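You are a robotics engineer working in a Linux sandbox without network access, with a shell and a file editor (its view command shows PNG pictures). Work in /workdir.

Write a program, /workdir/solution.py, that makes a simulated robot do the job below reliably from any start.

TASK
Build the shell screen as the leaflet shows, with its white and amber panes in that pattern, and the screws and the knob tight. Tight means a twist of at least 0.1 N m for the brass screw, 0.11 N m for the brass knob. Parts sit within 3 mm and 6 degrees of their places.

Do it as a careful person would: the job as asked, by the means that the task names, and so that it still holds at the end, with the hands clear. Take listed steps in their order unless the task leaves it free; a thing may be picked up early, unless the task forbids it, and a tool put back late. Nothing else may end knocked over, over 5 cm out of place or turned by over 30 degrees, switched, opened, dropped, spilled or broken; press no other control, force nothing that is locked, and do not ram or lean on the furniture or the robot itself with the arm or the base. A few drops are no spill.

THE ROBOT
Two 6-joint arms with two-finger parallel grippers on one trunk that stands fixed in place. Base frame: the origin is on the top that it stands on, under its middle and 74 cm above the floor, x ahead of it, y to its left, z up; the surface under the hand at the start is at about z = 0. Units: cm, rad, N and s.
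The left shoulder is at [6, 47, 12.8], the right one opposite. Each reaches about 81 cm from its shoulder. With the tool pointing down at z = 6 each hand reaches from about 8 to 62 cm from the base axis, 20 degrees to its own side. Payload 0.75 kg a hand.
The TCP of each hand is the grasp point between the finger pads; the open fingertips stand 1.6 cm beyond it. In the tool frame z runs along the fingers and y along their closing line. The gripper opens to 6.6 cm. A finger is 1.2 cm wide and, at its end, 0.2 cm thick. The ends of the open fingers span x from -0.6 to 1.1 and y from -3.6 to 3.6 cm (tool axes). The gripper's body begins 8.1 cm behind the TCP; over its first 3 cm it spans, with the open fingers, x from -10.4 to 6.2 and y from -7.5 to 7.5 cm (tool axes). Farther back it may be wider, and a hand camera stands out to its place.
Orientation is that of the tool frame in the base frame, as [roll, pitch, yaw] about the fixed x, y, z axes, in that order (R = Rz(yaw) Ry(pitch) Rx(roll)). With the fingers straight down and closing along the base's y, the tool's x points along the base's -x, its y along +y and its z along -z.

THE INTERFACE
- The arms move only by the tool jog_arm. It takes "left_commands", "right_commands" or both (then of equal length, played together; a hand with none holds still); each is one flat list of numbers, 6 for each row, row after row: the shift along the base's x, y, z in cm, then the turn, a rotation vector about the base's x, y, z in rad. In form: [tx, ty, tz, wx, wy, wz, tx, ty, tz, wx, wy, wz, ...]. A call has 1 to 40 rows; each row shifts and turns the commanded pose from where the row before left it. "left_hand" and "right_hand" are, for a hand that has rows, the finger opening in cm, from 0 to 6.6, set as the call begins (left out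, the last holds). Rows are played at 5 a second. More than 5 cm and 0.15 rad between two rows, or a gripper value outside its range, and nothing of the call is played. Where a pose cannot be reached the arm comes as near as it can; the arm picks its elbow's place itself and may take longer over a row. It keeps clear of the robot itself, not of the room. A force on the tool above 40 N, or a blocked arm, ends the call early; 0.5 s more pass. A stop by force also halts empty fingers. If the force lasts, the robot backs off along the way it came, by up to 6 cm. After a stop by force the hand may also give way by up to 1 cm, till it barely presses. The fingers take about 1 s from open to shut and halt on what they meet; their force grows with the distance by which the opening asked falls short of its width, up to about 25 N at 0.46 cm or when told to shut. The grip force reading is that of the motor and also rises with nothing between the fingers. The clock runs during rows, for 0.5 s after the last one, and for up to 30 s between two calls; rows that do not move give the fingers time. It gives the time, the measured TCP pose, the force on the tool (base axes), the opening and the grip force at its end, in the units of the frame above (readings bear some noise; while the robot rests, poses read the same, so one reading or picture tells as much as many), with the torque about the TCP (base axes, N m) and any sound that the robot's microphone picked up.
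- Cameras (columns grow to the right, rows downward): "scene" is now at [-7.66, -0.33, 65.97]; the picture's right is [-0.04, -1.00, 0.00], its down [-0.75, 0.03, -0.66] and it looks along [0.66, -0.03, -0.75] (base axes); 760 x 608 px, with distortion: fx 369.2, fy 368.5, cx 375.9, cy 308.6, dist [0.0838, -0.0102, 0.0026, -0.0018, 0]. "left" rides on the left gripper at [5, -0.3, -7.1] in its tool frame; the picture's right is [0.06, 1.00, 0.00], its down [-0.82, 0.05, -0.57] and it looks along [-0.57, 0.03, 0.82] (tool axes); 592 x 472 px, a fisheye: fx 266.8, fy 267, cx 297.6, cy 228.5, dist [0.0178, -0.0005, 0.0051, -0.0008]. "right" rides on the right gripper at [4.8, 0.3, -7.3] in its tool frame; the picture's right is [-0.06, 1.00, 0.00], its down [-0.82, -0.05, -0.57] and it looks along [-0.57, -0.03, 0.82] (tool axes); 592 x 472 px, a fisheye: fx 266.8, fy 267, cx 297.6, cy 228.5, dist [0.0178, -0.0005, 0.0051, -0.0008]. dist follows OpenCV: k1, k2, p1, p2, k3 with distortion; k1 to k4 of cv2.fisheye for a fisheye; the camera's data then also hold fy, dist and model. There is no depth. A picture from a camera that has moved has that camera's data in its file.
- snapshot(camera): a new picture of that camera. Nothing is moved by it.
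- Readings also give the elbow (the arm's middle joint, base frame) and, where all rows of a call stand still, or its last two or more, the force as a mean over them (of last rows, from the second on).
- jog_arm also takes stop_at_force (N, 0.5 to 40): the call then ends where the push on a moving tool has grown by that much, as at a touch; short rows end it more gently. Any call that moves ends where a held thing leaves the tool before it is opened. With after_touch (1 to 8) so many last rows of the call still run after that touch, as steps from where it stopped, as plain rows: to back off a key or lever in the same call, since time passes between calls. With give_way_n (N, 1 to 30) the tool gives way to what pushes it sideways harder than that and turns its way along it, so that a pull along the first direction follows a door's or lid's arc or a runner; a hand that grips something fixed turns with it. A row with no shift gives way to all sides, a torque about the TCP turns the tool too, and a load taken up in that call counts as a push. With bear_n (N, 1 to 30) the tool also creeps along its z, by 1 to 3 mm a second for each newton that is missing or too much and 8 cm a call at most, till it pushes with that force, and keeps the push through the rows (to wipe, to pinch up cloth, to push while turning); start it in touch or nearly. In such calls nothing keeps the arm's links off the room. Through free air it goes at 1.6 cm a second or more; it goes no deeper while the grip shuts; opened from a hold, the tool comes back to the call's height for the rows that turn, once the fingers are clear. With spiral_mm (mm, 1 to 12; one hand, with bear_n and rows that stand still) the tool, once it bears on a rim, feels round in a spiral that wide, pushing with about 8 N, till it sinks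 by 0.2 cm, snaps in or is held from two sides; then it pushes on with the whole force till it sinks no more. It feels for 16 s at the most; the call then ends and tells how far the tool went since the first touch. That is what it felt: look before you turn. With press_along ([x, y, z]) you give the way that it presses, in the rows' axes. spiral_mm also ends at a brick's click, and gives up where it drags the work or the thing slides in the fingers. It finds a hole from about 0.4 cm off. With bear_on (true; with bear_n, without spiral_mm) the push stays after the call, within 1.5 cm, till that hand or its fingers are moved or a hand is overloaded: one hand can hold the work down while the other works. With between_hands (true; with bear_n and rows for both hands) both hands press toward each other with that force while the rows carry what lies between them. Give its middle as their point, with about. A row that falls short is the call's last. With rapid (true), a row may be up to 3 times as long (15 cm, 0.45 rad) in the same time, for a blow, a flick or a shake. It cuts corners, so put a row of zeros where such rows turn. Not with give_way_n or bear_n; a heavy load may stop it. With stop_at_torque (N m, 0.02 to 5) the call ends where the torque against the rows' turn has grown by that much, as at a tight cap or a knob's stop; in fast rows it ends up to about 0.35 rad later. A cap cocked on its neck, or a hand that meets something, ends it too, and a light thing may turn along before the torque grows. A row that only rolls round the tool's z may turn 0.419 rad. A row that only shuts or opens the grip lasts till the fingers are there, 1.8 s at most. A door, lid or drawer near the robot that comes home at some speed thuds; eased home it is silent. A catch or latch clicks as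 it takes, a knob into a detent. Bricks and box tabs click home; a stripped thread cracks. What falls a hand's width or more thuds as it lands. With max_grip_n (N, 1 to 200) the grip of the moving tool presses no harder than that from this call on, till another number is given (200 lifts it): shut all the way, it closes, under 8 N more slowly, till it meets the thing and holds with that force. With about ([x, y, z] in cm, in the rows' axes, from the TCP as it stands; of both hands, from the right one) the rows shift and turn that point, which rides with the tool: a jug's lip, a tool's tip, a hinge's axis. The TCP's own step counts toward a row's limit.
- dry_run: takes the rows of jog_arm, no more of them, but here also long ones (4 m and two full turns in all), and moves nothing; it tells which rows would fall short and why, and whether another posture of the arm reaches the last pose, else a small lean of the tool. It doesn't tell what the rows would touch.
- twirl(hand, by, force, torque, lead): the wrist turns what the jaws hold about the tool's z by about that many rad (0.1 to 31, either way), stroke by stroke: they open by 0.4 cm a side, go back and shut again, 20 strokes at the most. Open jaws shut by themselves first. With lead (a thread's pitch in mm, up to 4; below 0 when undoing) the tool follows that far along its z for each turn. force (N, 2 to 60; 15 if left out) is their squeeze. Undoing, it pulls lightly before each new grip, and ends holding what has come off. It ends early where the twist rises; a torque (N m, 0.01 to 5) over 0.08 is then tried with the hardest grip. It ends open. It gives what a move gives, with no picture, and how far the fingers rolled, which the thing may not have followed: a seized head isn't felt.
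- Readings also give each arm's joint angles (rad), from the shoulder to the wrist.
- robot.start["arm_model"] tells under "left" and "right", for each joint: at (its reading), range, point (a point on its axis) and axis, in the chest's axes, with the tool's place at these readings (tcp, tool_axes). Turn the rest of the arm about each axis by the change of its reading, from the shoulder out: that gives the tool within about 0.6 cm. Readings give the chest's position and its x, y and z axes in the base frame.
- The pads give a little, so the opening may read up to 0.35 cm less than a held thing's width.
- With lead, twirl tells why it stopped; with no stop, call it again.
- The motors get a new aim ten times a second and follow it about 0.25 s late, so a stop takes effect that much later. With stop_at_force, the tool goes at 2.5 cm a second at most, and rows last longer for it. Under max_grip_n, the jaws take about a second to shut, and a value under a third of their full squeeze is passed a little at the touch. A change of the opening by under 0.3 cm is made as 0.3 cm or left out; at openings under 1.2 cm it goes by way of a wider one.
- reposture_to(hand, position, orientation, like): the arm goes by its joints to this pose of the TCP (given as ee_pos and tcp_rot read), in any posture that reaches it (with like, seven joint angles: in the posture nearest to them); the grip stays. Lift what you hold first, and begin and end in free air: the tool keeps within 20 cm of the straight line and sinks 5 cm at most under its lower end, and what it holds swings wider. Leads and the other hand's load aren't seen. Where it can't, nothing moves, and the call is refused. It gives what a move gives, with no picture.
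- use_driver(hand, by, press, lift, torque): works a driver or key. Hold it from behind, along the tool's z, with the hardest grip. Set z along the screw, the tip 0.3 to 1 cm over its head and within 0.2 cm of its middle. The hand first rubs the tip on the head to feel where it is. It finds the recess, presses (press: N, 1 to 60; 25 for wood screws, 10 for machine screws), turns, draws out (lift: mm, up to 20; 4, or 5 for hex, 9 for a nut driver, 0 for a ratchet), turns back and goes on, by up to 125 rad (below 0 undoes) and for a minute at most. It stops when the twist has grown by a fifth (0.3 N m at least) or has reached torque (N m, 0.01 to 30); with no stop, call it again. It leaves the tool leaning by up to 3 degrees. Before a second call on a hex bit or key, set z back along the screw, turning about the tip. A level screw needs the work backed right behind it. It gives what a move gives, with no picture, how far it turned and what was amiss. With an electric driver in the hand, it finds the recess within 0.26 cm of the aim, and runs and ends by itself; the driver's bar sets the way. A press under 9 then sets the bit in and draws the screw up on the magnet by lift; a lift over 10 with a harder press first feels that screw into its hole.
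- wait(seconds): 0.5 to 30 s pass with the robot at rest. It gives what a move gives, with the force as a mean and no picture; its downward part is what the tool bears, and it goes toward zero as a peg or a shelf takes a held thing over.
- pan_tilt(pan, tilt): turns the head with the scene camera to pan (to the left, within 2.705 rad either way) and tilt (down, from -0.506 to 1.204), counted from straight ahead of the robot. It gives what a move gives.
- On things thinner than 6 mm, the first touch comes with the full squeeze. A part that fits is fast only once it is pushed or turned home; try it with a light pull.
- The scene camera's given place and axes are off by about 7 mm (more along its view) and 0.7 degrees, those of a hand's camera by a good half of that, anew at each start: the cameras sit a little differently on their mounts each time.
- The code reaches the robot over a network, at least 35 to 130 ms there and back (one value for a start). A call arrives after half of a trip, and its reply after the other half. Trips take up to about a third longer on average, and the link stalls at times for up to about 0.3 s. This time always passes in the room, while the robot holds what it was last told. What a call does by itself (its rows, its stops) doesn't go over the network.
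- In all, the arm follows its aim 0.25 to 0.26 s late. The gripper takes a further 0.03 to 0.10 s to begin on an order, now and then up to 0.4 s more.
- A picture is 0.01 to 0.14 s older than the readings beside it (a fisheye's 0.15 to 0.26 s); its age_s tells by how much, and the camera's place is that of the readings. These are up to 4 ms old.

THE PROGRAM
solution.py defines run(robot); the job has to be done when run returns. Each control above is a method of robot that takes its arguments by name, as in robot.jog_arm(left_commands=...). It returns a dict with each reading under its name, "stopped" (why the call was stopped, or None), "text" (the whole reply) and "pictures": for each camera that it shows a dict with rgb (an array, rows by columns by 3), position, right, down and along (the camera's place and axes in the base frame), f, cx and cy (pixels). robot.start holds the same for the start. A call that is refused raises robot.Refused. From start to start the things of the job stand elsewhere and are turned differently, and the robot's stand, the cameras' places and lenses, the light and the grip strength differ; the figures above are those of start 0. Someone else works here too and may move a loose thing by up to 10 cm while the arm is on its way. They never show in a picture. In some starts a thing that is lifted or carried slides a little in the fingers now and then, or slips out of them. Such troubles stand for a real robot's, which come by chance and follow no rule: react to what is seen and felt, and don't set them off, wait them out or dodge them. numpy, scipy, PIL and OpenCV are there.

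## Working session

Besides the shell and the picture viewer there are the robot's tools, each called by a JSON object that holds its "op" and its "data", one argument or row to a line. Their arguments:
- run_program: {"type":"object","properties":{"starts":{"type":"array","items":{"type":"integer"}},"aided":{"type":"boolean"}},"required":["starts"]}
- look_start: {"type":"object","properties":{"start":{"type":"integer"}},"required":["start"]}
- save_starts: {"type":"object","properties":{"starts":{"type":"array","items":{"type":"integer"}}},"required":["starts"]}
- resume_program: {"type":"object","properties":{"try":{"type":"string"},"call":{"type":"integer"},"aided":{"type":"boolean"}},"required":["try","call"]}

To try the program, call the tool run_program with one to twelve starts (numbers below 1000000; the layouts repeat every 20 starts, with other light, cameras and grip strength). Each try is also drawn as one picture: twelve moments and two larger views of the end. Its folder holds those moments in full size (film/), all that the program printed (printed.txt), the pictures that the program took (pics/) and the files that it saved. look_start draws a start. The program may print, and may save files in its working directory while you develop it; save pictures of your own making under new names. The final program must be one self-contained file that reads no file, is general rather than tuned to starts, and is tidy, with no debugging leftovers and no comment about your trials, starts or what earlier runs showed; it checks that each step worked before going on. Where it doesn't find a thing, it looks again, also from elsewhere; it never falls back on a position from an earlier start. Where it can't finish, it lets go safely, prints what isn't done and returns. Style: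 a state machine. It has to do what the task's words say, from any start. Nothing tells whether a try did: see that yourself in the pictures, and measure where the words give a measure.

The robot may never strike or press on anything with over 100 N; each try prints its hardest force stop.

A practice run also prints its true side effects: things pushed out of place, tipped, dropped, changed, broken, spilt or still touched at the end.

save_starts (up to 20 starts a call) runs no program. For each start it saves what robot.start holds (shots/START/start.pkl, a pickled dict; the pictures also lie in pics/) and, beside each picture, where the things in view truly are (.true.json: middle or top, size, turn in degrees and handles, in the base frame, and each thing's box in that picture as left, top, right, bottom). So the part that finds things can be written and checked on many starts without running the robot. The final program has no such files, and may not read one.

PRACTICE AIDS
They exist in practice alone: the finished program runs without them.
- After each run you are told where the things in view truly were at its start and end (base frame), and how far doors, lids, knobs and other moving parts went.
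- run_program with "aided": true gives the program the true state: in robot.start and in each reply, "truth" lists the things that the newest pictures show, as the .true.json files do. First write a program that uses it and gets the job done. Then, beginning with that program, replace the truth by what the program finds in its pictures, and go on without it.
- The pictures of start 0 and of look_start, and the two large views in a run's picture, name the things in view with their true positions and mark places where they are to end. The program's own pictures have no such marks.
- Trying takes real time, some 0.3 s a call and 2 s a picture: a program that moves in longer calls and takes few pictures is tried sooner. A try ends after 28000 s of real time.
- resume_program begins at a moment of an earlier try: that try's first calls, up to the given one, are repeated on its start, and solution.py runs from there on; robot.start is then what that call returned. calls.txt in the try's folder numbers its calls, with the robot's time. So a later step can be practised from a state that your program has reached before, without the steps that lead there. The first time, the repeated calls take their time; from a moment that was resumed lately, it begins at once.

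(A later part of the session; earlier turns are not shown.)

```bash
cd /workdir && cat src/a_base.py src/b_vision.py
```

```text
"""Builds the shell screen: posts, lower panes, cross bars, upper panes, rail, screws, knob.

The head camera finds each thing roughly. The hand cameras then fit its edges to a model, both
where it lies and in the fingers. Sightings of the frame keep the arms calibrated. A state machine
(class Job) takes the parts through the leaflet's order and checks each step.

Units are cm and rad. A pose is a 4 x 4 matrix, in the base frame unless said otherwise.
"""
import itertools
from collections import namedtuple
from enum import Enum

import cv2
import numpy as np
from scipy.linalg import block_diag
from scipy.spatial import ConvexHull
from scipy.spatial.transform import Rotation


class Trouble(Exception):
    """A step did not work out."""


# ---------------------------------------------------------------------------------------------
# Rigid motions
# ---------------------------------------------------------------------------------------------

def twist(six):
    """The pose for a shift and a rotation vector."""
    matrix = np.eye(4)
    matrix[:3, 3] = six[:3]
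    matrix[:3, :3] = Rotation.from_rotvec(six[3:]).as_matrix()
    return matrix


def untwist(matrix):
    return np.r_[matrix[:3, 3], Rotation.from_matrix(matrix[:3, :3]).as_rotvec()]


def pose(x=0.0, y=0.0, z=0.0, yaw=0.0):
    return twist([x, y, z, 0, 0, yaw])


def inverse(matrix):
    return np.linalg.inv(matrix)


def carry(matrix, points):
    return np.asarray(points) @ matrix[:3, :3].T + matrix[:3, 3]


def adjoint(matrix):
    """Maps a small twist in a pose's own axes to the same motion in its parent's axes."""
    turn = matrix[:3, :3]
    return np.block([[turn, np.cross(matrix[:3, 3], turn.T).T], [np.zeros((3, 3)), turn]])


def gap(goal, start):
    """The shift and the turn, in base axes, that lead from one pose to another."""
    turn = Rotation.from_matrix(goal[:3, :3] @ start[:3, :3].T)
    return np.r_[goal[:3, 3] - start[:3, 3], turn.as_rotvec()]


def nudged(matrix, six):
    """A pose after a shift and a turn in base axes."""
    return pose(*matrix[:3, 3]) @ twist(six) @ pose(*-matrix[:3, 3]) @ matrix


def heading(matrix):
    return np.arctan2(matrix[1, 0], matrix[0, 0])


def wrap(angle):
    return (angle + np.pi) % (2 * np.pi) - np.pi


def direction(angle):
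    return np.array([np.cos(angle), np.sin(angle)])


def spread(*sigmas):
    return np.diag(np.square(sigmas))


def raised(matrix, height):
    return pose(z=height) @ matrix


HALF_TURN = pose(yaw=np.pi)
DOWNWARD = twist([0, 0, 0, 0, np.pi, 0])


def hand(x=0.0, y=0.0, z=0.0, yaw=0.0, tilt=0.0):
    """A tool pose with the fingers down. The camera looks towards yaw; tilt swings them that way."""
    return pose(x, y, z, yaw) @ twist([0, 0, 0, 0, -tilt, 0]) @ DOWNWARD


# ---------------------------------------------------------------------------------------------
# Models of the things, as convex pieces. The origin is under the middle, x runs lengthwise.
# ---------------------------------------------------------------------------------------------

NOTHING, WOOD, HOLE, BRASS, WHITE, AMBER, PINE, BLACK, STEEL, HANDLE, TABLE = range(11)

TRAY_FLOOR = 0.4
BASE_TOP = 2.91
POST_TOP = 16.8
POST_LENGTH = 15.7
TENON = 1.81
BAY = 6.74
END_POST = 10.4
SCREW_HOLE = 10.58
BAR_HEIGHT = 1.55
RAIL_HEIGHT = 1.68
STUD_TOP = 2.85
SHANK = 1.56
SCREW_HEAD = 0.47


def box(x0, x1, y0, y1, z0, z1, material=WOOD):
    return np.array(list(itertools.product((x0, x1), (y0, y1), (z0, z1))), float), material


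def slab(half_x, half_y, z0, z1, material=WOOD):
    return box(-half_x, half_x, -half_y, half_y, z0, z1, material)


def rod(x, profile, material):
    """An upright round piece; the profile lists radius and height."""
    angles = np.arange(20) * np.pi / 10
    return np.array([(x + r * np.cos(a), r * np.sin(a), z) for r, z in profile for a in angles]), material


def cheeks(x0, x1, z0, z1):
    """The two walls of a groove with its flared mouth."""
    outline = ((0.8, z0), (0.16, z0), (0.16, z1 - 1.0), (0.54, z1), (0.8, z1))
    return [(np.array([(x, side * y, z) for x in (x0, x1) for y, z in outline]), WOOD) for side in (1, -1)]


def moved(pieces, matrix):
    return [(carry(matrix, corners), material) for corners, material in pieces]


def both_ends(pieces):
    return pieces + moved(pieces, HALF_TURN)


def pane(material):
    outline = ((2.8, 0.0), (3.0, 0.2), (3.0, 5.8), (2.8, 6.0))
    return [(np.array([(s * x, y, z) for s in (1, -1) for y in (-0.125, 0.125) for x, z in outline]), material)]


FRAME = [slab(12.14, 4.4, 0.79, BASE_TOP), slab(12.5, 5.0, 0.22, 0.79)] + both_ends(
    [box(9.82, 11.41, -0.8, 0.8, BASE_TOP, POST_TOP), *cheeks(9.36, 9.82, BASE_TOP, POST_TOP),
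     box(2.89, 3.85, -0.82, 0.82, BASE_TOP - 0.01, BASE_TOP + 0.002, HOLE),
     rod(SCREW_HOLE, [(0.315, POST_TOP - 0.01), (0.315, POST_TOP + 0.002)], HOLE)])
POST = [slab(0.3, 0.8, TENON, POST_LENGTH), slab(0.44, 0.76, 0.1, TENON)] + both_ends(
    cheeks(0.3, 0.74, TENON, POST_LENGTH))
BAR = [slab(2.5, 0.575, 0, BAR_HEIGHT)] + both_ends([box(2.5, 2.98, -0.125, 0.125, 0, BAR_HEIGHT)])
RAIL = [slab(12.05, 1.256, 0, RAIL_HEIGHT), rod(0, [(0.28, RAIL_HEIGHT), (0.28, STUD_TOP)], BRASS)] + both_ends(
    [rod(SCREW_HOLE, [(0.34, RAIL_HEIGHT - 0.01), (0.34, RAIL_HEIGHT + 0.002)], HOLE)])
SCREW = [rod(0, [(0.3, 0), (0.3, SHANK)], BRASS), rod(0, [(0.54, SHANK), (0.54, 1.93), (0.4, 2.03)], BRASS)]
KNOB = [rod(0, [(1.31, 0), (1.31, 1.5), (1.22, 1.75), (1.08, 1.92), (0.1, 2.8)], BRASS)]
DRIVER = [rod(0, [(0.14, 0), (0.3, 0.35), (0.3, 1.4)], BLACK), rod(0, [(0.3, 1.4), (0.3, 4.25)], STEEL),
          rod(0, [(1.31, 4.25), (1.45, 4.5), (1.36, 5.4)], BRASS),
          rod(0, [(1.36, 5.4), (1.74, 6.43), (1.8, 8.67)], BLACK),
          rod(0, [(1.8, 8.67), (1.45, 9.15), (0.7, 9.5)], BRASS)]
HOLDER = [slab(1.81, 2.01, 0, 1.93, PINE)]
RACK = [slab(11.6, 3.925, 0, 1.53, PINE)]
BLOCK = [slab(3.31, 1.42, 0, 0.88, PINE)]

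# One finger in the tool frame, y counted from its pad: its outline as the hand camera sees it,
# and hulls of all that it hides.
FINGER_OUTLINE = np.array([(1.66, 1.84, -2.47), (1.19, 0.79, -0.07), (0.89, 0.02, 1.53),
                           (-0.11, -0.01, 1.45), (-2.1, 0.55, -3.95)])
FINGER_HULLS = [np.r_[FINGER_OUTLINE, [(-2.35, 0.65, -5.0), (1.9, 2.4, -4.5)]],
                np.array([(1.85 + 0.85 * np.cos(a), y, -5.05 + 0.85 * np.sin(a))
                          for a in np.arange(12) * np.pi / 6 for y in (0.75, 3.1)]
                         + list(itertools.product((-1.9, 2.2), (0.77, 3.1), (-5.7, -7.5))))]
FINGERTIP = 1.55


class Shape:
    """Convex pieces with points strewn along their edges. Cover hides edges but offers none."""

    SPACING = 0.08

    def __init__(self, pieces, cover=()):
        self.pieces = pieces
        self.solids = []
        for corners, material in [*pieces, *cover]:
            planes = ConvexHull(corners).equations
            self.solids.append((planes[np.unique(planes.round(5), axis=0, return_index=True)[1]], material))
        strewn = [edge for corners, _ in pieces for edge in self._edges(corners)]
        self.points, self.tangents, self.faces = map(np.concatenate, zip(*strewn))

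    def _edges(self, corners):
        hull = ConvexHull(corners)
        normals = hull.equations[:, :3]
        for i, neighbours in enumerate(hull.neighbors):
            for j in neighbours[neighbours > i]:
                a, b = corners[np.intersect1d(hull.simplices[i], hull.simplices[j])]
                length = np.linalg.norm(b - a)
                if normals[i] @ normals[j] < 0.9999 and length > 0.05:
                    count = max(1, round(length / self.SPACING))
                    yield (a + np.outer((np.arange(count) + 0.5) / count, b - a),
                           np.tile((b - a) / length, (count, 1)), np.tile(normals[[i, j]], (count, 1, 1)))


def cast(origin, rays, bodies):
    """What each ray meets first among bodies (shape, pose): distance, material and normal."""
    count = len(rays)
    distance, materials, normals = np.full(count, 1e3), np.full(count, NOTHING), np.zeros((count, 3))
    for shape, place in bodies:
        start, ways = carry(inverse(place), origin), rays @ place[:3, :3]
        for planes, material in shape.solids:
            slope = ways @ planes[:, :3].T
            slope[np.abs(slope) < 1e-9] = 1e-9
            crossing = -(planes[:, :3] @ start + planes[:, 3]) / slope
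            entries = np.where(slope < 0, crossing, -np.inf)
            entry = entries.max(1)
            hit = (entry > 0) & (entry < np.where(slope > 0, crossing, np.inf).min(1)) & (entry < distance - 1e-6)
            distance[hit], materials[hit] = entry[hit], material
            normals[hit] = planes[entries[hit].argmax(1), :3] @ place[:3, :3].T
    return distance, materials, normals


# ---------------------------------------------------------------------------------------------
# Vision
# ---------------------------------------------------------------------------------------------

TABLE_COLOUR = np.array([150, 183, 153], np.float32)

Outline = namedtuple("Outline", "points tangents normals materials upness free")
Fit = namedtuple("Fit", "pose covariance score")
Footprint = namedtuple("Footprint", "length width height material")


def above(value, threshold, softness):
    return 0.5 + 0.5 * np.tanh((value - threshold) / (2 * softness))


def likeness(rgb, material):
    """How much colours look like a material, from 0 to 1."""
    r, g, b = np.moveaxis(rgb, -1, 0)
    red, yellow = (r - g) / (r + g + 16), (g - b) / (g + b + 16)
    if material == WOOD:
        return above(red, 0.19, 0.035)
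    if material == PINE:
        return above(red, 0.015, 0.012) * above(0.19, red, 0.02) * above(yellow, 0.12, 0.03) * above(g, 55, 10)
    if material == BRASS:
        return above(yellow, 0.27, 0.04) * above(0.26, red, 0.03)
    if material == AMBER:
        return above(yellow, 0.33, 0.04) * above(0.32, red, 0.03)
    if material == WHITE:
        return above(0.16, yellow, 0.025) * above(red, -0.04, 0.015) * above(g, 85, 12)
    if material == BLACK:
        return above(75, rgb.max(-1), 10) * above(0.25, np.abs(red), 0.04)
    if material == TABLE:
        return above(-0.05, red, 0.01)
    if material == HANDLE:
        return np.maximum(likeness(rgb, BRASS), likeness(rgb, BLACK))
    return np.ones_like(r)


def sample(image, pixels):
    """An image's values at fractional pixels."""
    flat = pixels.reshape(-1, 2).astype(np.float32)
    rows = np.r_[flat, np.zeros((-len(flat) % 1024, 2), np.float32)].reshape(-1, 1024, 2)
    values = cv2.remap(image, rows, None, cv2.INTER_LINEAR, borderMode=cv2.BORDER_REPLICATE)
    return values.reshape((-1,) + image.shape[2:])[:len(flat)].reshape(pixels.shape[:-1] + image.shape[2:])


def camera_pose(picture):
    matrix = pose(*picture["position"])
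    matrix[:3, :3] = Rotation.from_matrix(np.c_[picture["right"], picture["down"], picture["along"]]).as_matrix()
    return matrix


class View:
    """A picture, balanced on the table's colour, with its lens and its camera's pose."""

    IMAGE_CIRCLE = 292

    def __init__(self, picture, camera):
        self.camera = camera
        self.fisheye = picture["model"] == "fisheye"
        self.focal = np.array([picture["f"], picture["fy"]])
        self.centre = np.array([picture["cx"], picture["cy"]])
        self.distortion = np.array(picture["dist"], float)
        self.rgb = picture["rgb"].astype(np.float32)
        r, g, b = np.moveaxis(self.rgb, -1, 0)
        table = (g > 1.06 * r) & (g < 1.7 * r) & (g > b) & (g > 70)
        if table.mean() > 0.005:
            self.rgb *= TABLE_COLOUR / np.median(self.rgb[table], 0)
        self.hidden = np.pad(np.zeros(np.subtract(r.shape, 12), np.uint8), 6, constant_values=1)
        if self.fisheye:
            rows, columns = np.indices(r.shape)
            self.hidden[np.hypot(columns - self.centre[0], rows - self.centre[1]) > self.IMAGE_CIRCLE] = 1

    def _bend(self, x, y):
        """The lens's distortion of ideal image coordinates."""
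        k, r2 = self.distortion, x * x + y * y
        if self.fisheye:
            scale = 1 + r2 * (k[0] + r2 * (k[1] + r2 * (k[2] + r2 * k[3])))
            return np.stack([x * scale, y * scale], -1)
        scale = 1 + r2 * (k[0] + r2 * (k[1] + r2 * k[4]))
        return np.stack([x * scale + 2 * k[2] * x * y + k[3] * (r2 + 2 * x * x),
                         y * scale + 2 * k[3] * x * y + k[2] * (r2 + 2 * y * y)], -1)

    def project(self, points):
        x, y, z = np.moveaxis(carry(inverse(self.camera), points), -1, 0)
        radius = np.hypot(x, y) + 1e-9
        scale = (np.minimum(np.arctan2(radius, z), 1.6) / radius if self.fisheye
                 else 1 / np.maximum(z, radius / 2))
        return self.centre + self.focal * self._bend(x * scale, y * scale)

    def rays(self, pixels):
        wanted = (pixels - self.centre) / self.focal
        ideal = wanted.copy()
        for _ in range(10):
            ideal += wanted - self._bend(ideal[..., 0], ideal[..., 1])
        radius = np.linalg.norm(ideal, axis=-1, keepdims=True) + 1e-9
        angle = radius if self.fisheye else np.arctan(radius)
        return np.concatenate([ideal / radius * np.sin(angle), np.cos(angle)], -1) @ self.camera[:3, :3].T

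    def hide(self, corners, margin=3):
        """Leaves out what lies behind a convex body."""
        shares = np.linspace(0, 1, 6)[:, None, None, None]
        pixels = self.project((corners[:, None] * shares + corners * (1 - shares)).reshape(-1, 3))
        hull = cv2.convexHull(pixels.round().astype(np.int32))
        cv2.fillConvexPoly(self.hidden, hull, 1)
        cv2.polylines(self.hidden, [hull], True, 1, 2 * margin + 1)

    def shows(self, pixels):
        return sample(self.hidden, pixels) == 0

    def across(self, place, points, tangents):
        """Where edge points appear, and the normals of their edges there."""
        pixels = self.project(carry(place, points))
        along = self.project(carry(place, points + 0.01 * tangents)) - pixels
        return pixels, along[:, ::-1] * [-1, 1] / (np.linalg.norm(along, axis=1, keepdims=True) + 1e-12)

    def sensitivity(self, place, points, normals):
        """How far edge points move across their edges for each part of a twist of the pose."""
        points_here = carry(place, points)
        pixels = self.project(points_here)
        shift = np.stack([((self.project(points_here + 1e-3 * axis) - pixels) * normals).sum(1) / 1e-3
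                          for axis in place[:3, :3].T], -1)
        return np.c_[shift, np.cross(points, shift)]


def outline(view, shape, place, others=(), spacing=2.5):
    """The edge points of a shape that a view shows, with what lies on their two sides."""
    eye = view.camera[:3, 3]
    facing = np.einsum("nij,nj->ni", shape.faces, carry(inverse(place), eye) - shape.points) > 0
    smooth = (shape.faces[:, 0] * shape.faces[:, 1]).sum(1) > 0.8
    pixels, normals = view.across(place, shape.points, shape.tangents)
    index = np.flatnonzero(facing.any(1) & ~(smooth & facing.all(1)))
    steps = np.minimum(np.linalg.norm(np.diff(pixels[index], axis=0, prepend=0), axis=1), spacing)
    index = index[(np.diff(np.cumsum(steps) // spacing, prepend=-1) > 0)]
    index = index[view.shows(pixels[index])]
    probes = pixels[index] + np.array([-0.05, 0.05, -2, 2])[:, None, None] * normals[index]
    depth, materials, faces = (np.reshape(a, (4, len(index)) + a.shape[1:])
                               for a in cast(eye, view.rays(probes.reshape(-1, 2)), [(shape, place), *others]))

    def alike(a, b):
        return (materials[a] == materials[b]) & ((materials[a] == NOTHING) | ((faces[a] * faces[b]).sum(1) > 0.8))

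    beyond = depth[:2] - np.linalg.norm(carry(place, shape.points[index]) - eye, axis=1)
    keep = (np.abs(beyond.min(0)) < 0.08) & (~alike(0, 1) | (beyond.max(0) > 1.0))
    return Outline(shape.points[index][keep], shape.tangents[index][keep], normals[index][keep],
                   materials[:2].T[keep], faces[:2, :, 2].T[keep], (alike(0, 2) & alike(1, 3))[keep])


def silhouettes(view, edges, materials):
    """For each material: its likeness map, the edge points that bound it, and their outward normals."""
    for material in materials:
        inside = edges.materials == material
        bounds = inside.sum(1) == 1
        if bounds.any():
            outward = edges.normals[bounds] * np.where(inside[bounds, :1], 1, -1)
            yield likeness(view.rgb, material), edges.points[bounds], outward


def align_colours(view, groups, guess, covariance):
    """The pose, among random ones about a guess, whose silhouettes suit the colours best."""
    random = np.random.default_rng(0)
    count = sum(len(points) for _, points, _ in groups)
    slopes = np.concatenate([view.sensitivity(guess, points, outward) for _, points, outward in groups])
    prior = np.linalg.inv(covariance)
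    tries = np.r_[np.zeros((1, 6)), random.multivariate_normal(np.zeros(6), covariance, 2000)]
    for blur in (5, 3, 2, 1.3):
        turns = Rotation.from_rotvec(tries[:, 3:]).as_matrix().transpose(0, 2, 1)
        scores = -0.004 * np.einsum("ki,ij,kj->k", tries, prior, tries)
        for image, points, outward in groups:
            soft = cv2.GaussianBlur(image, (0, 0), 0.6 * blur)
            pixels = view.project(carry(guess, points @ turns + tries[:, None, :3]))
            inside, outside = sample(soft, pixels - blur * outward), sample(soft, pixels + blur * outward)
            scores += (inside * (1 - outside)).sum(1) / count
        best = tries[np.argsort(-scores)[:24]]
        scatter = np.linalg.inv(4 * prior + slopes.T @ slopes / count / (0.45 * blur) ** 2)
        tries = np.r_[best, np.repeat(best, 30, 0) + random.multivariate_normal(np.zeros(6), scatter, 720)]
    return guess @ twist(best[0])


def measure_edges(view, edges, place, reach):
    """The picture's edge nearest to each model edge: its pixel, its normal and its quality."""
    pixels, normals = view.across(place, edges.points, edges.tangents)
    offsets = np.arange(-reach - 2, reach + 2.01, 0.5)
    line = pixels[:, None] + offsets[:, None] * normals[:, None]
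    colours = np.mean([sample(view.rgb, line + k * normals[:, None, ::-1] * [1, -1]) for k in (-1, 0, 1)], 0)
    sides, offsets = (colours[:, :-8], colours[:, 8:]), offsets[4:-4]
    contrast = np.linalg.norm(colours[:, 6:-2] - colours[:, 2:-6], axis=2)
    quality = contrast / (contrast + 20)
    for side in (0, 1):
        for material in set(edges.materials[:, side]) - {NOTHING, HOLE}:
            here = edges.materials[:, side] == material
            quality[here] *= 0.15 + 0.85 * likeness(sides[side][here], material)
            here &= edges.materials[:, 1 - side] == NOTHING
            quality[here] *= 1 - 0.7 * likeness(sides[1 - side][here], material)
    light = np.where(edges.materials == HOLE, -2, edges.upness)
    shaded = (edges.materials[:, 0] == edges.materials[:, 1]) | (edges.materials == HOLE).any(1)
    brighter = (shaded * (light[:, 1] - light[:, 0]))[:, None]
    quality *= (np.abs(brighter) < 0.5) | ((sides[1] - sides[0]).sum(2) * brighter > 0)
    peaks = quality[:, 1:-1] * (contrast[:, 1:-1] >= contrast[:, :-2]) * (contrast[:, 1:-1] > contrast[:, 2:])
    best = (peaks * np.exp(-(offsets[1:-1] / reach) ** 2)).argmax(1)
    rows = np.arange(len(best))
    left, middle, right = (contrast[rows, best + k] for k in range(3))
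    found = offsets[best + 1] + 0.25 * np.clip((left - right) / np.minimum(left - 2 * middle + right, -1e-6), -1, 1)
    return pixels + found[:, None] * normals, normals, peaks[rows, best]


def align_edges(view, edges, place, guess, covariance):
    """Refines a pose until its edges lie on the picture's. The score is the share that does."""
    prior = np.linalg.inv(covariance)
    for reach in (4, 3, 2):
        targets, normals, quality = measure_edges(view, edges, place, reach)
        for _ in range(4):
            slopes = view.sensitivity(place, edges.points, normals)
            misses = ((targets - view.project(carry(place, edges.points))) * normals).sum(1)
            weights = quality * np.where(edges.free, 1, 0.3) / (1 + (misses / (0.3 * reach)) ** 2)
            information = prior + slopes.T @ (slopes * weights[:, None])
            pull = slopes.T @ (weights * misses) - prior @ untwist(inverse(guess) @ place)
            place = place @ twist(np.linalg.solve(information, pull))
    telling = np.where(edges.materials[:, 0] != edges.materials[:, 1], 1, 0.2)
    score = np.average((np.abs(misses) < 1) * np.minimum(quality / 0.3, 1), weights=telling)
    return Fit(place, np.linalg.inv(information), score)


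def fit(view, shape, guess, covariance, others=()):
    """Fits a shape to a view. The covariance is that of a twist in the guess's own axes."""
    materials = {material for _, material in shape.pieces} - {HOLE}
    groups = list(silhouettes(view, outline(view, shape, guess, others, spacing=5), materials))
    if sum(len(points) for _, points, _ in groups) < 5:
        return Fit(guess, covariance, 0.0)
    place = align_colours(view, groups, guess, covariance)
    edges = outline(view, shape, place, others)
    if len(edges.points) < 10:
        return Fit(guess, covariance, 0.0)
    return align_edges(view, edges, place, guess, covariance)


def best_fit(view, shape, guesses, covariance, others=()):
    return max((fit(view, shape, guess, covariance, others) for guess in guesses), key=lambda each: each.score)


def search(view, footprint, floor, area, count):
    """Poses in an area (x0, x1, y0, y1) where a low block may stand, the likeliest first."""
    cell = 0.25
    length, width, height, material = footprint
    x, y = np.meshgrid(np.arange(area[0], area[1], cell), np.arange(area[2], area[3], cell))
    pixels = view.project(np.stack([x, y, np.full_like(x, floor + 0.6 * height)], -1))
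    plan = sample(likeness(view.rgb, material), pixels) * view.shows(pixels)
    margin = 0.3 + 0.45 * height
    radius = np.ceil((np.hypot(length, width) / 2 + margin + 1.5) / cell)
    kx, ky = np.meshgrid(*[np.arange(-radius, radius + 1) * cell] * 2)
    yaws, scores = np.radians(np.arange(-90, 90, 4)), []
    for yaw in yaws:
        outside = np.maximum(np.abs(kx * np.cos(yaw) + ky * np.sin(yaw)) - length / 2,
                             np.abs(ky * np.cos(yaw) - kx * np.sin(yaw)) - width / 2)
        body, ring = above(0, outside, 0.1), above(outside, margin, 0.1) * above(margin + 0.8, outside, 0.1)
        scores.append(cv2.filter2D(plan, -1, body / body.sum() - 1.5 * ring / ring.sum()))
    best, turns = np.max(scores, 0), yaws[np.argmax(scores, 0)]
    found = []
    while len(found) < count and best.max() > 0.15:
        peak = np.unravel_index(best.argmax(), best.shape)
        found.append(pose(x[peak], y[peak], floor, turns[peak]))
        best[np.hypot(x - x[peak], y - y[peak]) < max(length, width) / 2 + 0.5] = 0
    return found
```

```bash
cd /workdir && cat src/c_arm.py
```

```text
# ---------------------------------------------------------------------------------------------
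# Arms
# ---------------------------------------------------------------------------------------------

JOINTS = [0, 1, 3, 4, 5, 6]
WAIST, SHOULDER, ELBOW, FOREARM, WRIST, ROLL = range(6)
WIDE_OPEN = 6.6
FULL_GRIP = 200
ROLL_RANGE = 2.85


class Kinematics:
    """An arm's chain of joints, from the model that the robot gives."""

    LEAST_ELBOW = 0.33

    def __init__(self, model, chest):
        self.rest = np.array(model["at"])[JOINTS]
        self.limits = np.array(model["range"])[JOINTS] + [0.08, -0.08]
        self.limits[2, 0] = self.LEAST_ELBOW
        self.points = np.array(model["point"])[JOINTS] + chest
        axes = np.array(model["axis"])[JOINTS]
        self.axes = axes / np.linalg.norm(axes, axis=1, keepdims=True)
        self.tool = pose(*np.add(model["tcp"], chest))
        self.tool[:3, :3] = Rotation.from_matrix(np.transpose(model["tool_axes"])).as_matrix()

    def forward(self, joints):
        """The tool's pose, and the joints' twists in base axes as columns."""
        chain, twists = np.eye(4), []
        turns = Rotation.from_rotvec(self.axes * (joints - self.rest)[:, None]).as_matrix()
        for point, axis, turn in zip(self.points, self.axes, turns):
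            link = np.eye(4)
            link[:3, :3], link[:3, 3] = turn, point - turn @ point
            twists.append(np.r_[carry(chain, point), chain[:3, :3] @ axis])
            chain = chain @ link
        points, axes = np.hsplit(np.array(twists), 2)
        return chain @ self.tool, np.c_[np.cross(points, axes), axes].T

    def solve(self, goal, seed):
        """The joint angles near a seed that come closest to a pose."""
        joints, weights = np.array(seed, float), np.array([1, 1, 1, 20, 20, 20])
        for _ in range(40):
            tool, twists = self.forward(joints)
            miss = gap(goal, tool) * weights
            if np.abs(miss).max() < 1e-3:
                break
            jacobian = adjoint(pose(*-tool[:3, 3])) @ twists * weights[:, None]
            step = np.linalg.solve(jacobian.T @ jacobian + 0.05 * np.eye(6), jacobian.T @ miss)
            joints += step * min(1, 0.3 / np.abs(step).max())
        return joints

    def reaches(self, goal):
        joints = wrap(self.solve(goal, self.rest))
        within = np.all((joints > self.limits[:, 0]) & (joints < self.limits[:, 1]))
        return within and np.abs(gap(goal, self.forward(joints)[0])).max() < 0.02


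class Arm:
    """Moves one arm to true poses. It allows for the joints' offsets, sag and friction."""

    SLACK = np.array([0.6, 1.5, 1.5, 1, 1, 2]) * 1e-3
    LEARNING = 0.4

    def __init__(self, robot, side):
        start = robot.start
        self.robot, self.side = robot, side
        self.sign = 1 if side == "left" else -1
        self.shoulder = np.array([6, 47 * self.sign])
        self.chain = Kinematics(start["arm_model"][side], start["chest position"])
        self._read(start)
        self._guess_aim()
        self.offsets = np.zeros(6)
        self.mount = self.given_mount = inverse(self.tool) @ camera_pose(start["pictures"][side])

    def _read(self, reply):
        read = pose(*reply[f"{self.side}_ee_pos"])
        read[:3, :3] = Rotation.from_euler("xyz", reply[f"{self.side}_tcp_rot"]).as_matrix()
        self.joints = self.chain.solve(read, np.array(reply[f"{self.side}_joint angles"])[JOINTS])
        self.width = reply[f"{self.side}_gripper_width"]

    def _guess_aim(self):
        """Takes the arm to be commanded to stay where it is. The next move tells how true that was."""
        self.aim = self.chain.forward(self.joints - self._sag_and_friction(self.joints)[0])[0]
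        self.learning = 1

    @property
    def tool(self):
        """Where the tool truly is."""
        return self.chain.forward(self.joints + self.offsets)[0]

    def bearing(self, place):
        """The direction from the shoulder to a place."""
        return np.arctan2(*(place[:2, 3] - self.shoulder)[::-1])

    def leaning(self, goal, point=(0, 0, 0)):
        """A pose, leant outwards about a point of the tool as far as it takes to come within reach."""
        pivot = pose(*carry(goal, point), self.bearing(goal))
        leant = (pivot @ twist([0, 0, 0, 0, -lean, 0]) @ inverse(pivot) @ goal for lean in np.arange(0, 0.15, 0.015))
        return next(filter(self.chain.reaches, leant), goal)

    def _jog(self, aims, width=None, **options):
        """Plays aims, one a row. Tells why the robot stopped early, if it did."""
        rows = list(map(gap, aims, [self.aim, *aims]))
        if width is not None:
            options[f"{self.side}_hand"] = float(width)
        reply = self.robot.jog_arm(**{f"{self.side}_commands": np.ravel(rows).tolist()}, **options)
        self._read(reply)
        self.aim = aims[-1]
        if reply["stopped"]:
            self._guess_aim()
        if "out of reach" in reply["text"]:
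            self.learning = 1
            raise Trouble(f"the {self.side} arm fell short")
        return reply["stopped"]

    def _sag_and_friction(self, joints):
        """How far each joint hangs from its aim in a posture, and how far it trails when it moves."""
        lever = np.linalg.norm(self.chain.forward(joints)[0][:2, 3] - self.shoulder)
        return np.array([[0, 0.5 * lever, 12, 0, 0, 0], [2.2, 5 + 0.29 * lever, 5.2, 1.8, 3.7, 2.6]]) * 1e-3

    def _play(self, postures, width=None, touching=False):
        """Plays joint readings, one a row. At the end the lead is taken off, or the joints would creep on."""
        resting, joints, ways, aims = self.chain.solve(self.aim, self.joints), self.joints, np.zeros(6), []
        for posture in postures:
            moving = np.abs(posture - joints) > self.SLACK
            ways = np.where(moving, np.sign(posture - joints), ways)
            joints = np.where(moving, posture, joints)
            sag, friction = self._sag_and_friction(joints)
            resting = np.where(ways == 0, resting, joints - sag)
            aims.append(resting + ways * friction)
        aims += [aims[-1]] * (3 if width is None else max(3, 5 - len(aims))) + [resting]
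        aims = [self.aim] + [self.chain.forward(aim)[0] for aim in aims]
        rows = []
        for start, row in zip(aims, map(gap, aims[1:], aims)):
            parts = int(max(np.linalg.norm(row[:3]) / 4.8, np.linalg.norm(row[3:]) / 0.145)) + 1
            rows += [nudged(start, row * (part + 1) / parts) for part in range(parts)]
        for first in range(0, len(rows), 40):
            if why := self._jog(rows[first:first + 40], width):
                raise Trouble(f"the {self.side} arm was stopped: {why}")
        if not touching:
            self.aim = self.chain.forward(resting - self.learning * (joints - self.joints) * (ways != 0))[0]
            self.learning = self.LEARNING

    def follow(self, path, **options):
        """Plays true poses, one a row. The option touching says that something may hold the tool back."""
        postures = list(itertools.accumulate(path, lambda seed, goal: self.chain.solve(goal, seed),
                                             initial=self.joints + self.offsets))
        if np.abs(gap(path[-1], self.chain.forward(postures[-1])[0])).max() > 0.05:
            raise Trouble(f"the {self.side} arm cannot reach that far")
        self._play(postures[1:] - self.offsets, **options)

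    def _slopes(self, point):
        """Where a point of the tool is, and how each joint moves it."""
        tool, twists = self.chain.forward(self.joints + self.offsets)
        here = carry(tool, point)
        return here, (adjoint(pose(*-here)) @ twists)[:3]

    def line_up(self, point, target, height, tolerance=0.06):
        """Brings a point of the tool so high over a target that the shoulder alone lets it down there.

        The elbow, which sticks and slips the most, stays still.
        """
        for _ in range(8):
            here, slopes = self._slopes(point)
            change = np.zeros(6)
            change[[WAIST, SHOULDER, WRIST]] = np.linalg.solve(slopes[:, [WAIST, SHOULDER, WRIST]], target - here)
            change[SHOULDER] += height / slopes[2, SHOULDER]
            change *= np.linalg.norm(slopes * change, axis=0) > np.array([1, 4, 0, 0, 1, 0]) * tolerance
            if not change.any():
                break
            self._play([self.joints + change])

    def dip(self, depth):
        """Lets the tool down, or up, by the shoulder alone."""
        change = np.eye(6)[SHOULDER] * -depth / self._slopes((0, 0, 0))[1][2, SHOULDER]
        self._play([self.joints + share * change for share in np.linspace(0.25, 1, 4)], touching=depth > 0)

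    def _glide(self, start, goal, step):
        """Poses on the straight way to a goal, with a soft start and end. The wrist never winds up."""
        first, last = (np.r_[end[:3, 3], untwist(pose(yaw=-self.bearing(end)) @ end @ DOWNWARD)[3:]]
                       for end in (start, goal))
        turn = max(np.linalg.norm((last - first)[3:]), np.linalg.norm(gap(goal, start)[3:]))
        count = int(np.ceil(1.25 * max(np.linalg.norm((last - first)[:3]) / step, turn / 0.13) + 0.01))
        speeds = np.minimum(np.minimum(np.arange(1, count + 1), np.arange(count, 0, -1)), 1 + count / 5)
        for six in first + np.outer(np.cumsum(speeds) / speeds.sum(), last - first):
            yield pose(*six[:3], self.bearing(twist(six))) @ twist([0, 0, 0, *six[3:]]) @ DOWNWARD

    def move(self, *goals, step=3.0, **options):
        legs = zip((self.tool, *goals), goals)
        self.follow([target for start, goal in legs for target in self._glide(start, goal, step)], **options)

    def settle(self, goal, point=(0, 0, 0), sideways=0.08, upward=0.3):
        """Nudges the tool until a point of it is this near to its place in the goal."""
        for _ in range(5):
            miss = carry(goal, point) - carry(self.tool, point)
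            turn = np.linalg.norm(gap(goal, self.tool)[3:])
            if np.hypot(*miss[:2]) < sideways and abs(miss[2]) < upward and turn < 0.02:
                return
            self.move(goal, step=0.6)

    def grip(self, width, force=FULL_GRIP):
        self._jog([self.aim] * 7, width, max_grip_n=force)

    def roll(self, to, step, point=(0, 0, 0), **options):
        """Rolls the wrist to an angle, about a point of the tool. Tells whether a twist stopped it."""
        angles = np.linspace(0, to - self.joints[ROLL], min(40, int(abs(to - self.joints[ROLL]) / step) + 1) + 1)
        why = self._jog([self.aim @ pose(*point, angle) @ inverse(pose(*point)) for angle in angles[1:]], **options)
        if why and "torque" not in why and "left the tool" not in why:
            raise Trouble(f"the {self.side} arm was stopped: {why}")
        return bool(why) and "torque" in why

    def snapshot(self):
        picture = self.robot.snapshot(camera=self.side)["pictures"][self.side]
        self.joints = self.chain.solve(camera_pose(picture) @ inverse(self.given_mount), self.joints)
        return View(picture, self.tool @ self.mount)

    def hide_fingers(self, view):
        for hull in FINGER_HULLS:
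            for side in (1, -1):
                view.hide(carry(self.tool, (hull + [0, self.width / 2, 0]) * [1, side, 1]))

    def look(self):
        """A view from the hand, without its own fingers."""
        view = self.snapshot()
        self.hide_fingers(view)
        return view

    def fit_fingers(self, covariance):
        """Corrects the camera's place on the hand by the fingers' outline. Gives the doubt that is left."""
        view, tool = self.snapshot(), self.tool
        corners = [(FINGER_OUTLINE + [0, self.width / 2, 0]) * [1, side, 1] for side in (1, -1)]
        strewn = [(a + share * (b - a), side * (b - a) / np.linalg.norm(b - a))
                  for side, finger in zip((1, -1), corners)
                  for a, b, count in zip(finger, finger[1:], (14, 20, 10, 50))
                  for share in np.linspace(0.06, 0.94, count)]
        points, tangents = map(np.array, zip(*strewn))
        edges = Outline(points, tangents, view.across(tool, points, tangents)[1],
                        np.tile([BLACK, NOTHING], (len(points), 1)), np.zeros((len(points), 2)),
                        np.ones(len(points), bool))
        rough = align_colours(view, list(silhouettes(view, edges, [BLACK])), tool, covariance)
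        found = align_edges(view, edges, rough, tool, covariance)
        if found.score < 0.6:
            raise Trouble(f"the {self.side} camera does not make out its fingers")
        self.mount = inverse(found.pose) @ view.camera
        return found.covariance


class Calibration:
    """A Kalman filter over the arms' joint offsets, the three cameras' mounts and the frame's pose."""

    BLOCKS = {"left": 0, "right": 12, "scene": 24, "frame": 30}
    JOINT_ERRORS = np.array([0.025, 0.015, 0.02, 0.055, 0.04, 0.04])

    def __init__(self, robot, arms):
        self.robot, self.arms = robot, arms
        for arm in arms.values():
            arm.offsets, arm.mount = np.zeros(6), arm.given_mount
        self.head = camera_pose(robot.start["pictures"]["scene"])
        self.frame = np.eye(4)
        arm_doubt = spread(*self.JOINT_ERRORS, *np.zeros(6))
        self.doubt = block_diag(arm_doubt, arm_doubt, spread(0.5, 0.5, 0.8, 0.012, 0.012, 0.012), np.zeros((6, 6)))

    def _block(self, name, skip=0):
        return slice(self.BLOCKS[name] + skip, self.BLOCKS[name] + skip + 6)

    def _reset(self, block, covariance):
        self.doubt[block, :] = self.doubt[:, block] = 0
        self.doubt[block, block] = covariance

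    def set_mount(self, arm, covariance):
        """Takes over the doubt that the fit of an arm's fingers has left."""
        to_camera = adjoint(inverse(arm.mount))
        self._reset(self._block(arm.side, 6), to_camera @ covariance @ to_camera.T)

    def set_frame(self, place, shift, turn):
        """The frame stands flat on the table, within about this shift and turn of a place."""
        self.frame = pose(*place[:2, 3], 0, heading(place))
        self._reset(self._block("frame"), spread(shift, shift, 0.02, 0.001, 0.001, turn))

    def loosen_frame(self, shift, turn):
        """The frame may have been nudged by about this much."""
        self.doubt[self._block("frame"), self._block("frame")] += spread(shift, shift, 0, 0, 0, turn)

    def turn_frame_round(self):
        """Swaps the names of the frame's two like ends."""
        self.frame = self.frame @ HALF_TURN
        swap = block_diag(np.eye(self.BLOCKS["frame"]), adjoint(HALF_TURN))
        self.doubt = swap @ self.doubt @ swap.T

    def overview(self):
        return View(self.robot.snapshot(camera="scene")["pictures"]["scene"], self.head)

    def sight_frame(self, view, shape, arm=None, others=(), least_score=0.6):
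        """Fits the frame in a view of the head or of an arm. A good fit corrects everything."""
        effects = np.zeros((6, len(self.doubt)))
        if arm is None:
            effects[:, self._block("scene")] = adjoint(view.camera)
        else:
            joints = self._block(arm.side)
            self.doubt[joints, joints] += spread(*0.025 * self.JOINT_ERRORS)
            effects[:, joints] = arm.chain.forward(arm.joints + arm.offsets)[1]
            effects[:, self._block(arm.side, 6)] = adjoint(view.camera)
        effects = -adjoint(inverse(self.frame)) @ effects
        effects[:, self._block("frame")] = np.eye(6)
        prior = effects @ self.doubt @ effects.T + spread(0.01, 0.01, 0.01, 0.0005, 0.0005, 0.0005)
        found = fit(view, shape, self.frame, prior, others)
        if found.score < least_score:
            return False
        gain = self.doubt @ effects.T @ np.linalg.inv(prior)
        self.doubt -= gain @ (prior - found.covariance) @ gain.T
        seen = inverse(view.camera) @ found.pose
        for _ in range(3):
            self._correct(gain @ untwist(inverse(self.frame) @ view.camera @ seen))
            view.camera = self.head if arm is None else arm.tool @ arm.mount
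        return True

    def _correct(self, change):
        """Applies a change. The filter is linear, so a large one leaves some doubt behind."""
        for arm in self.arms.values():
            arm.offsets = arm.offsets + change[self._block(arm.side)]
            arm.mount = arm.mount @ twist(change[self._block(arm.side, 6)])
        self.head = self.head @ twist(change[self._block("scene")])
        self.frame = self.frame @ twist(change[self._block("frame")])
        self.doubt += spread(*0.08 * change)
```

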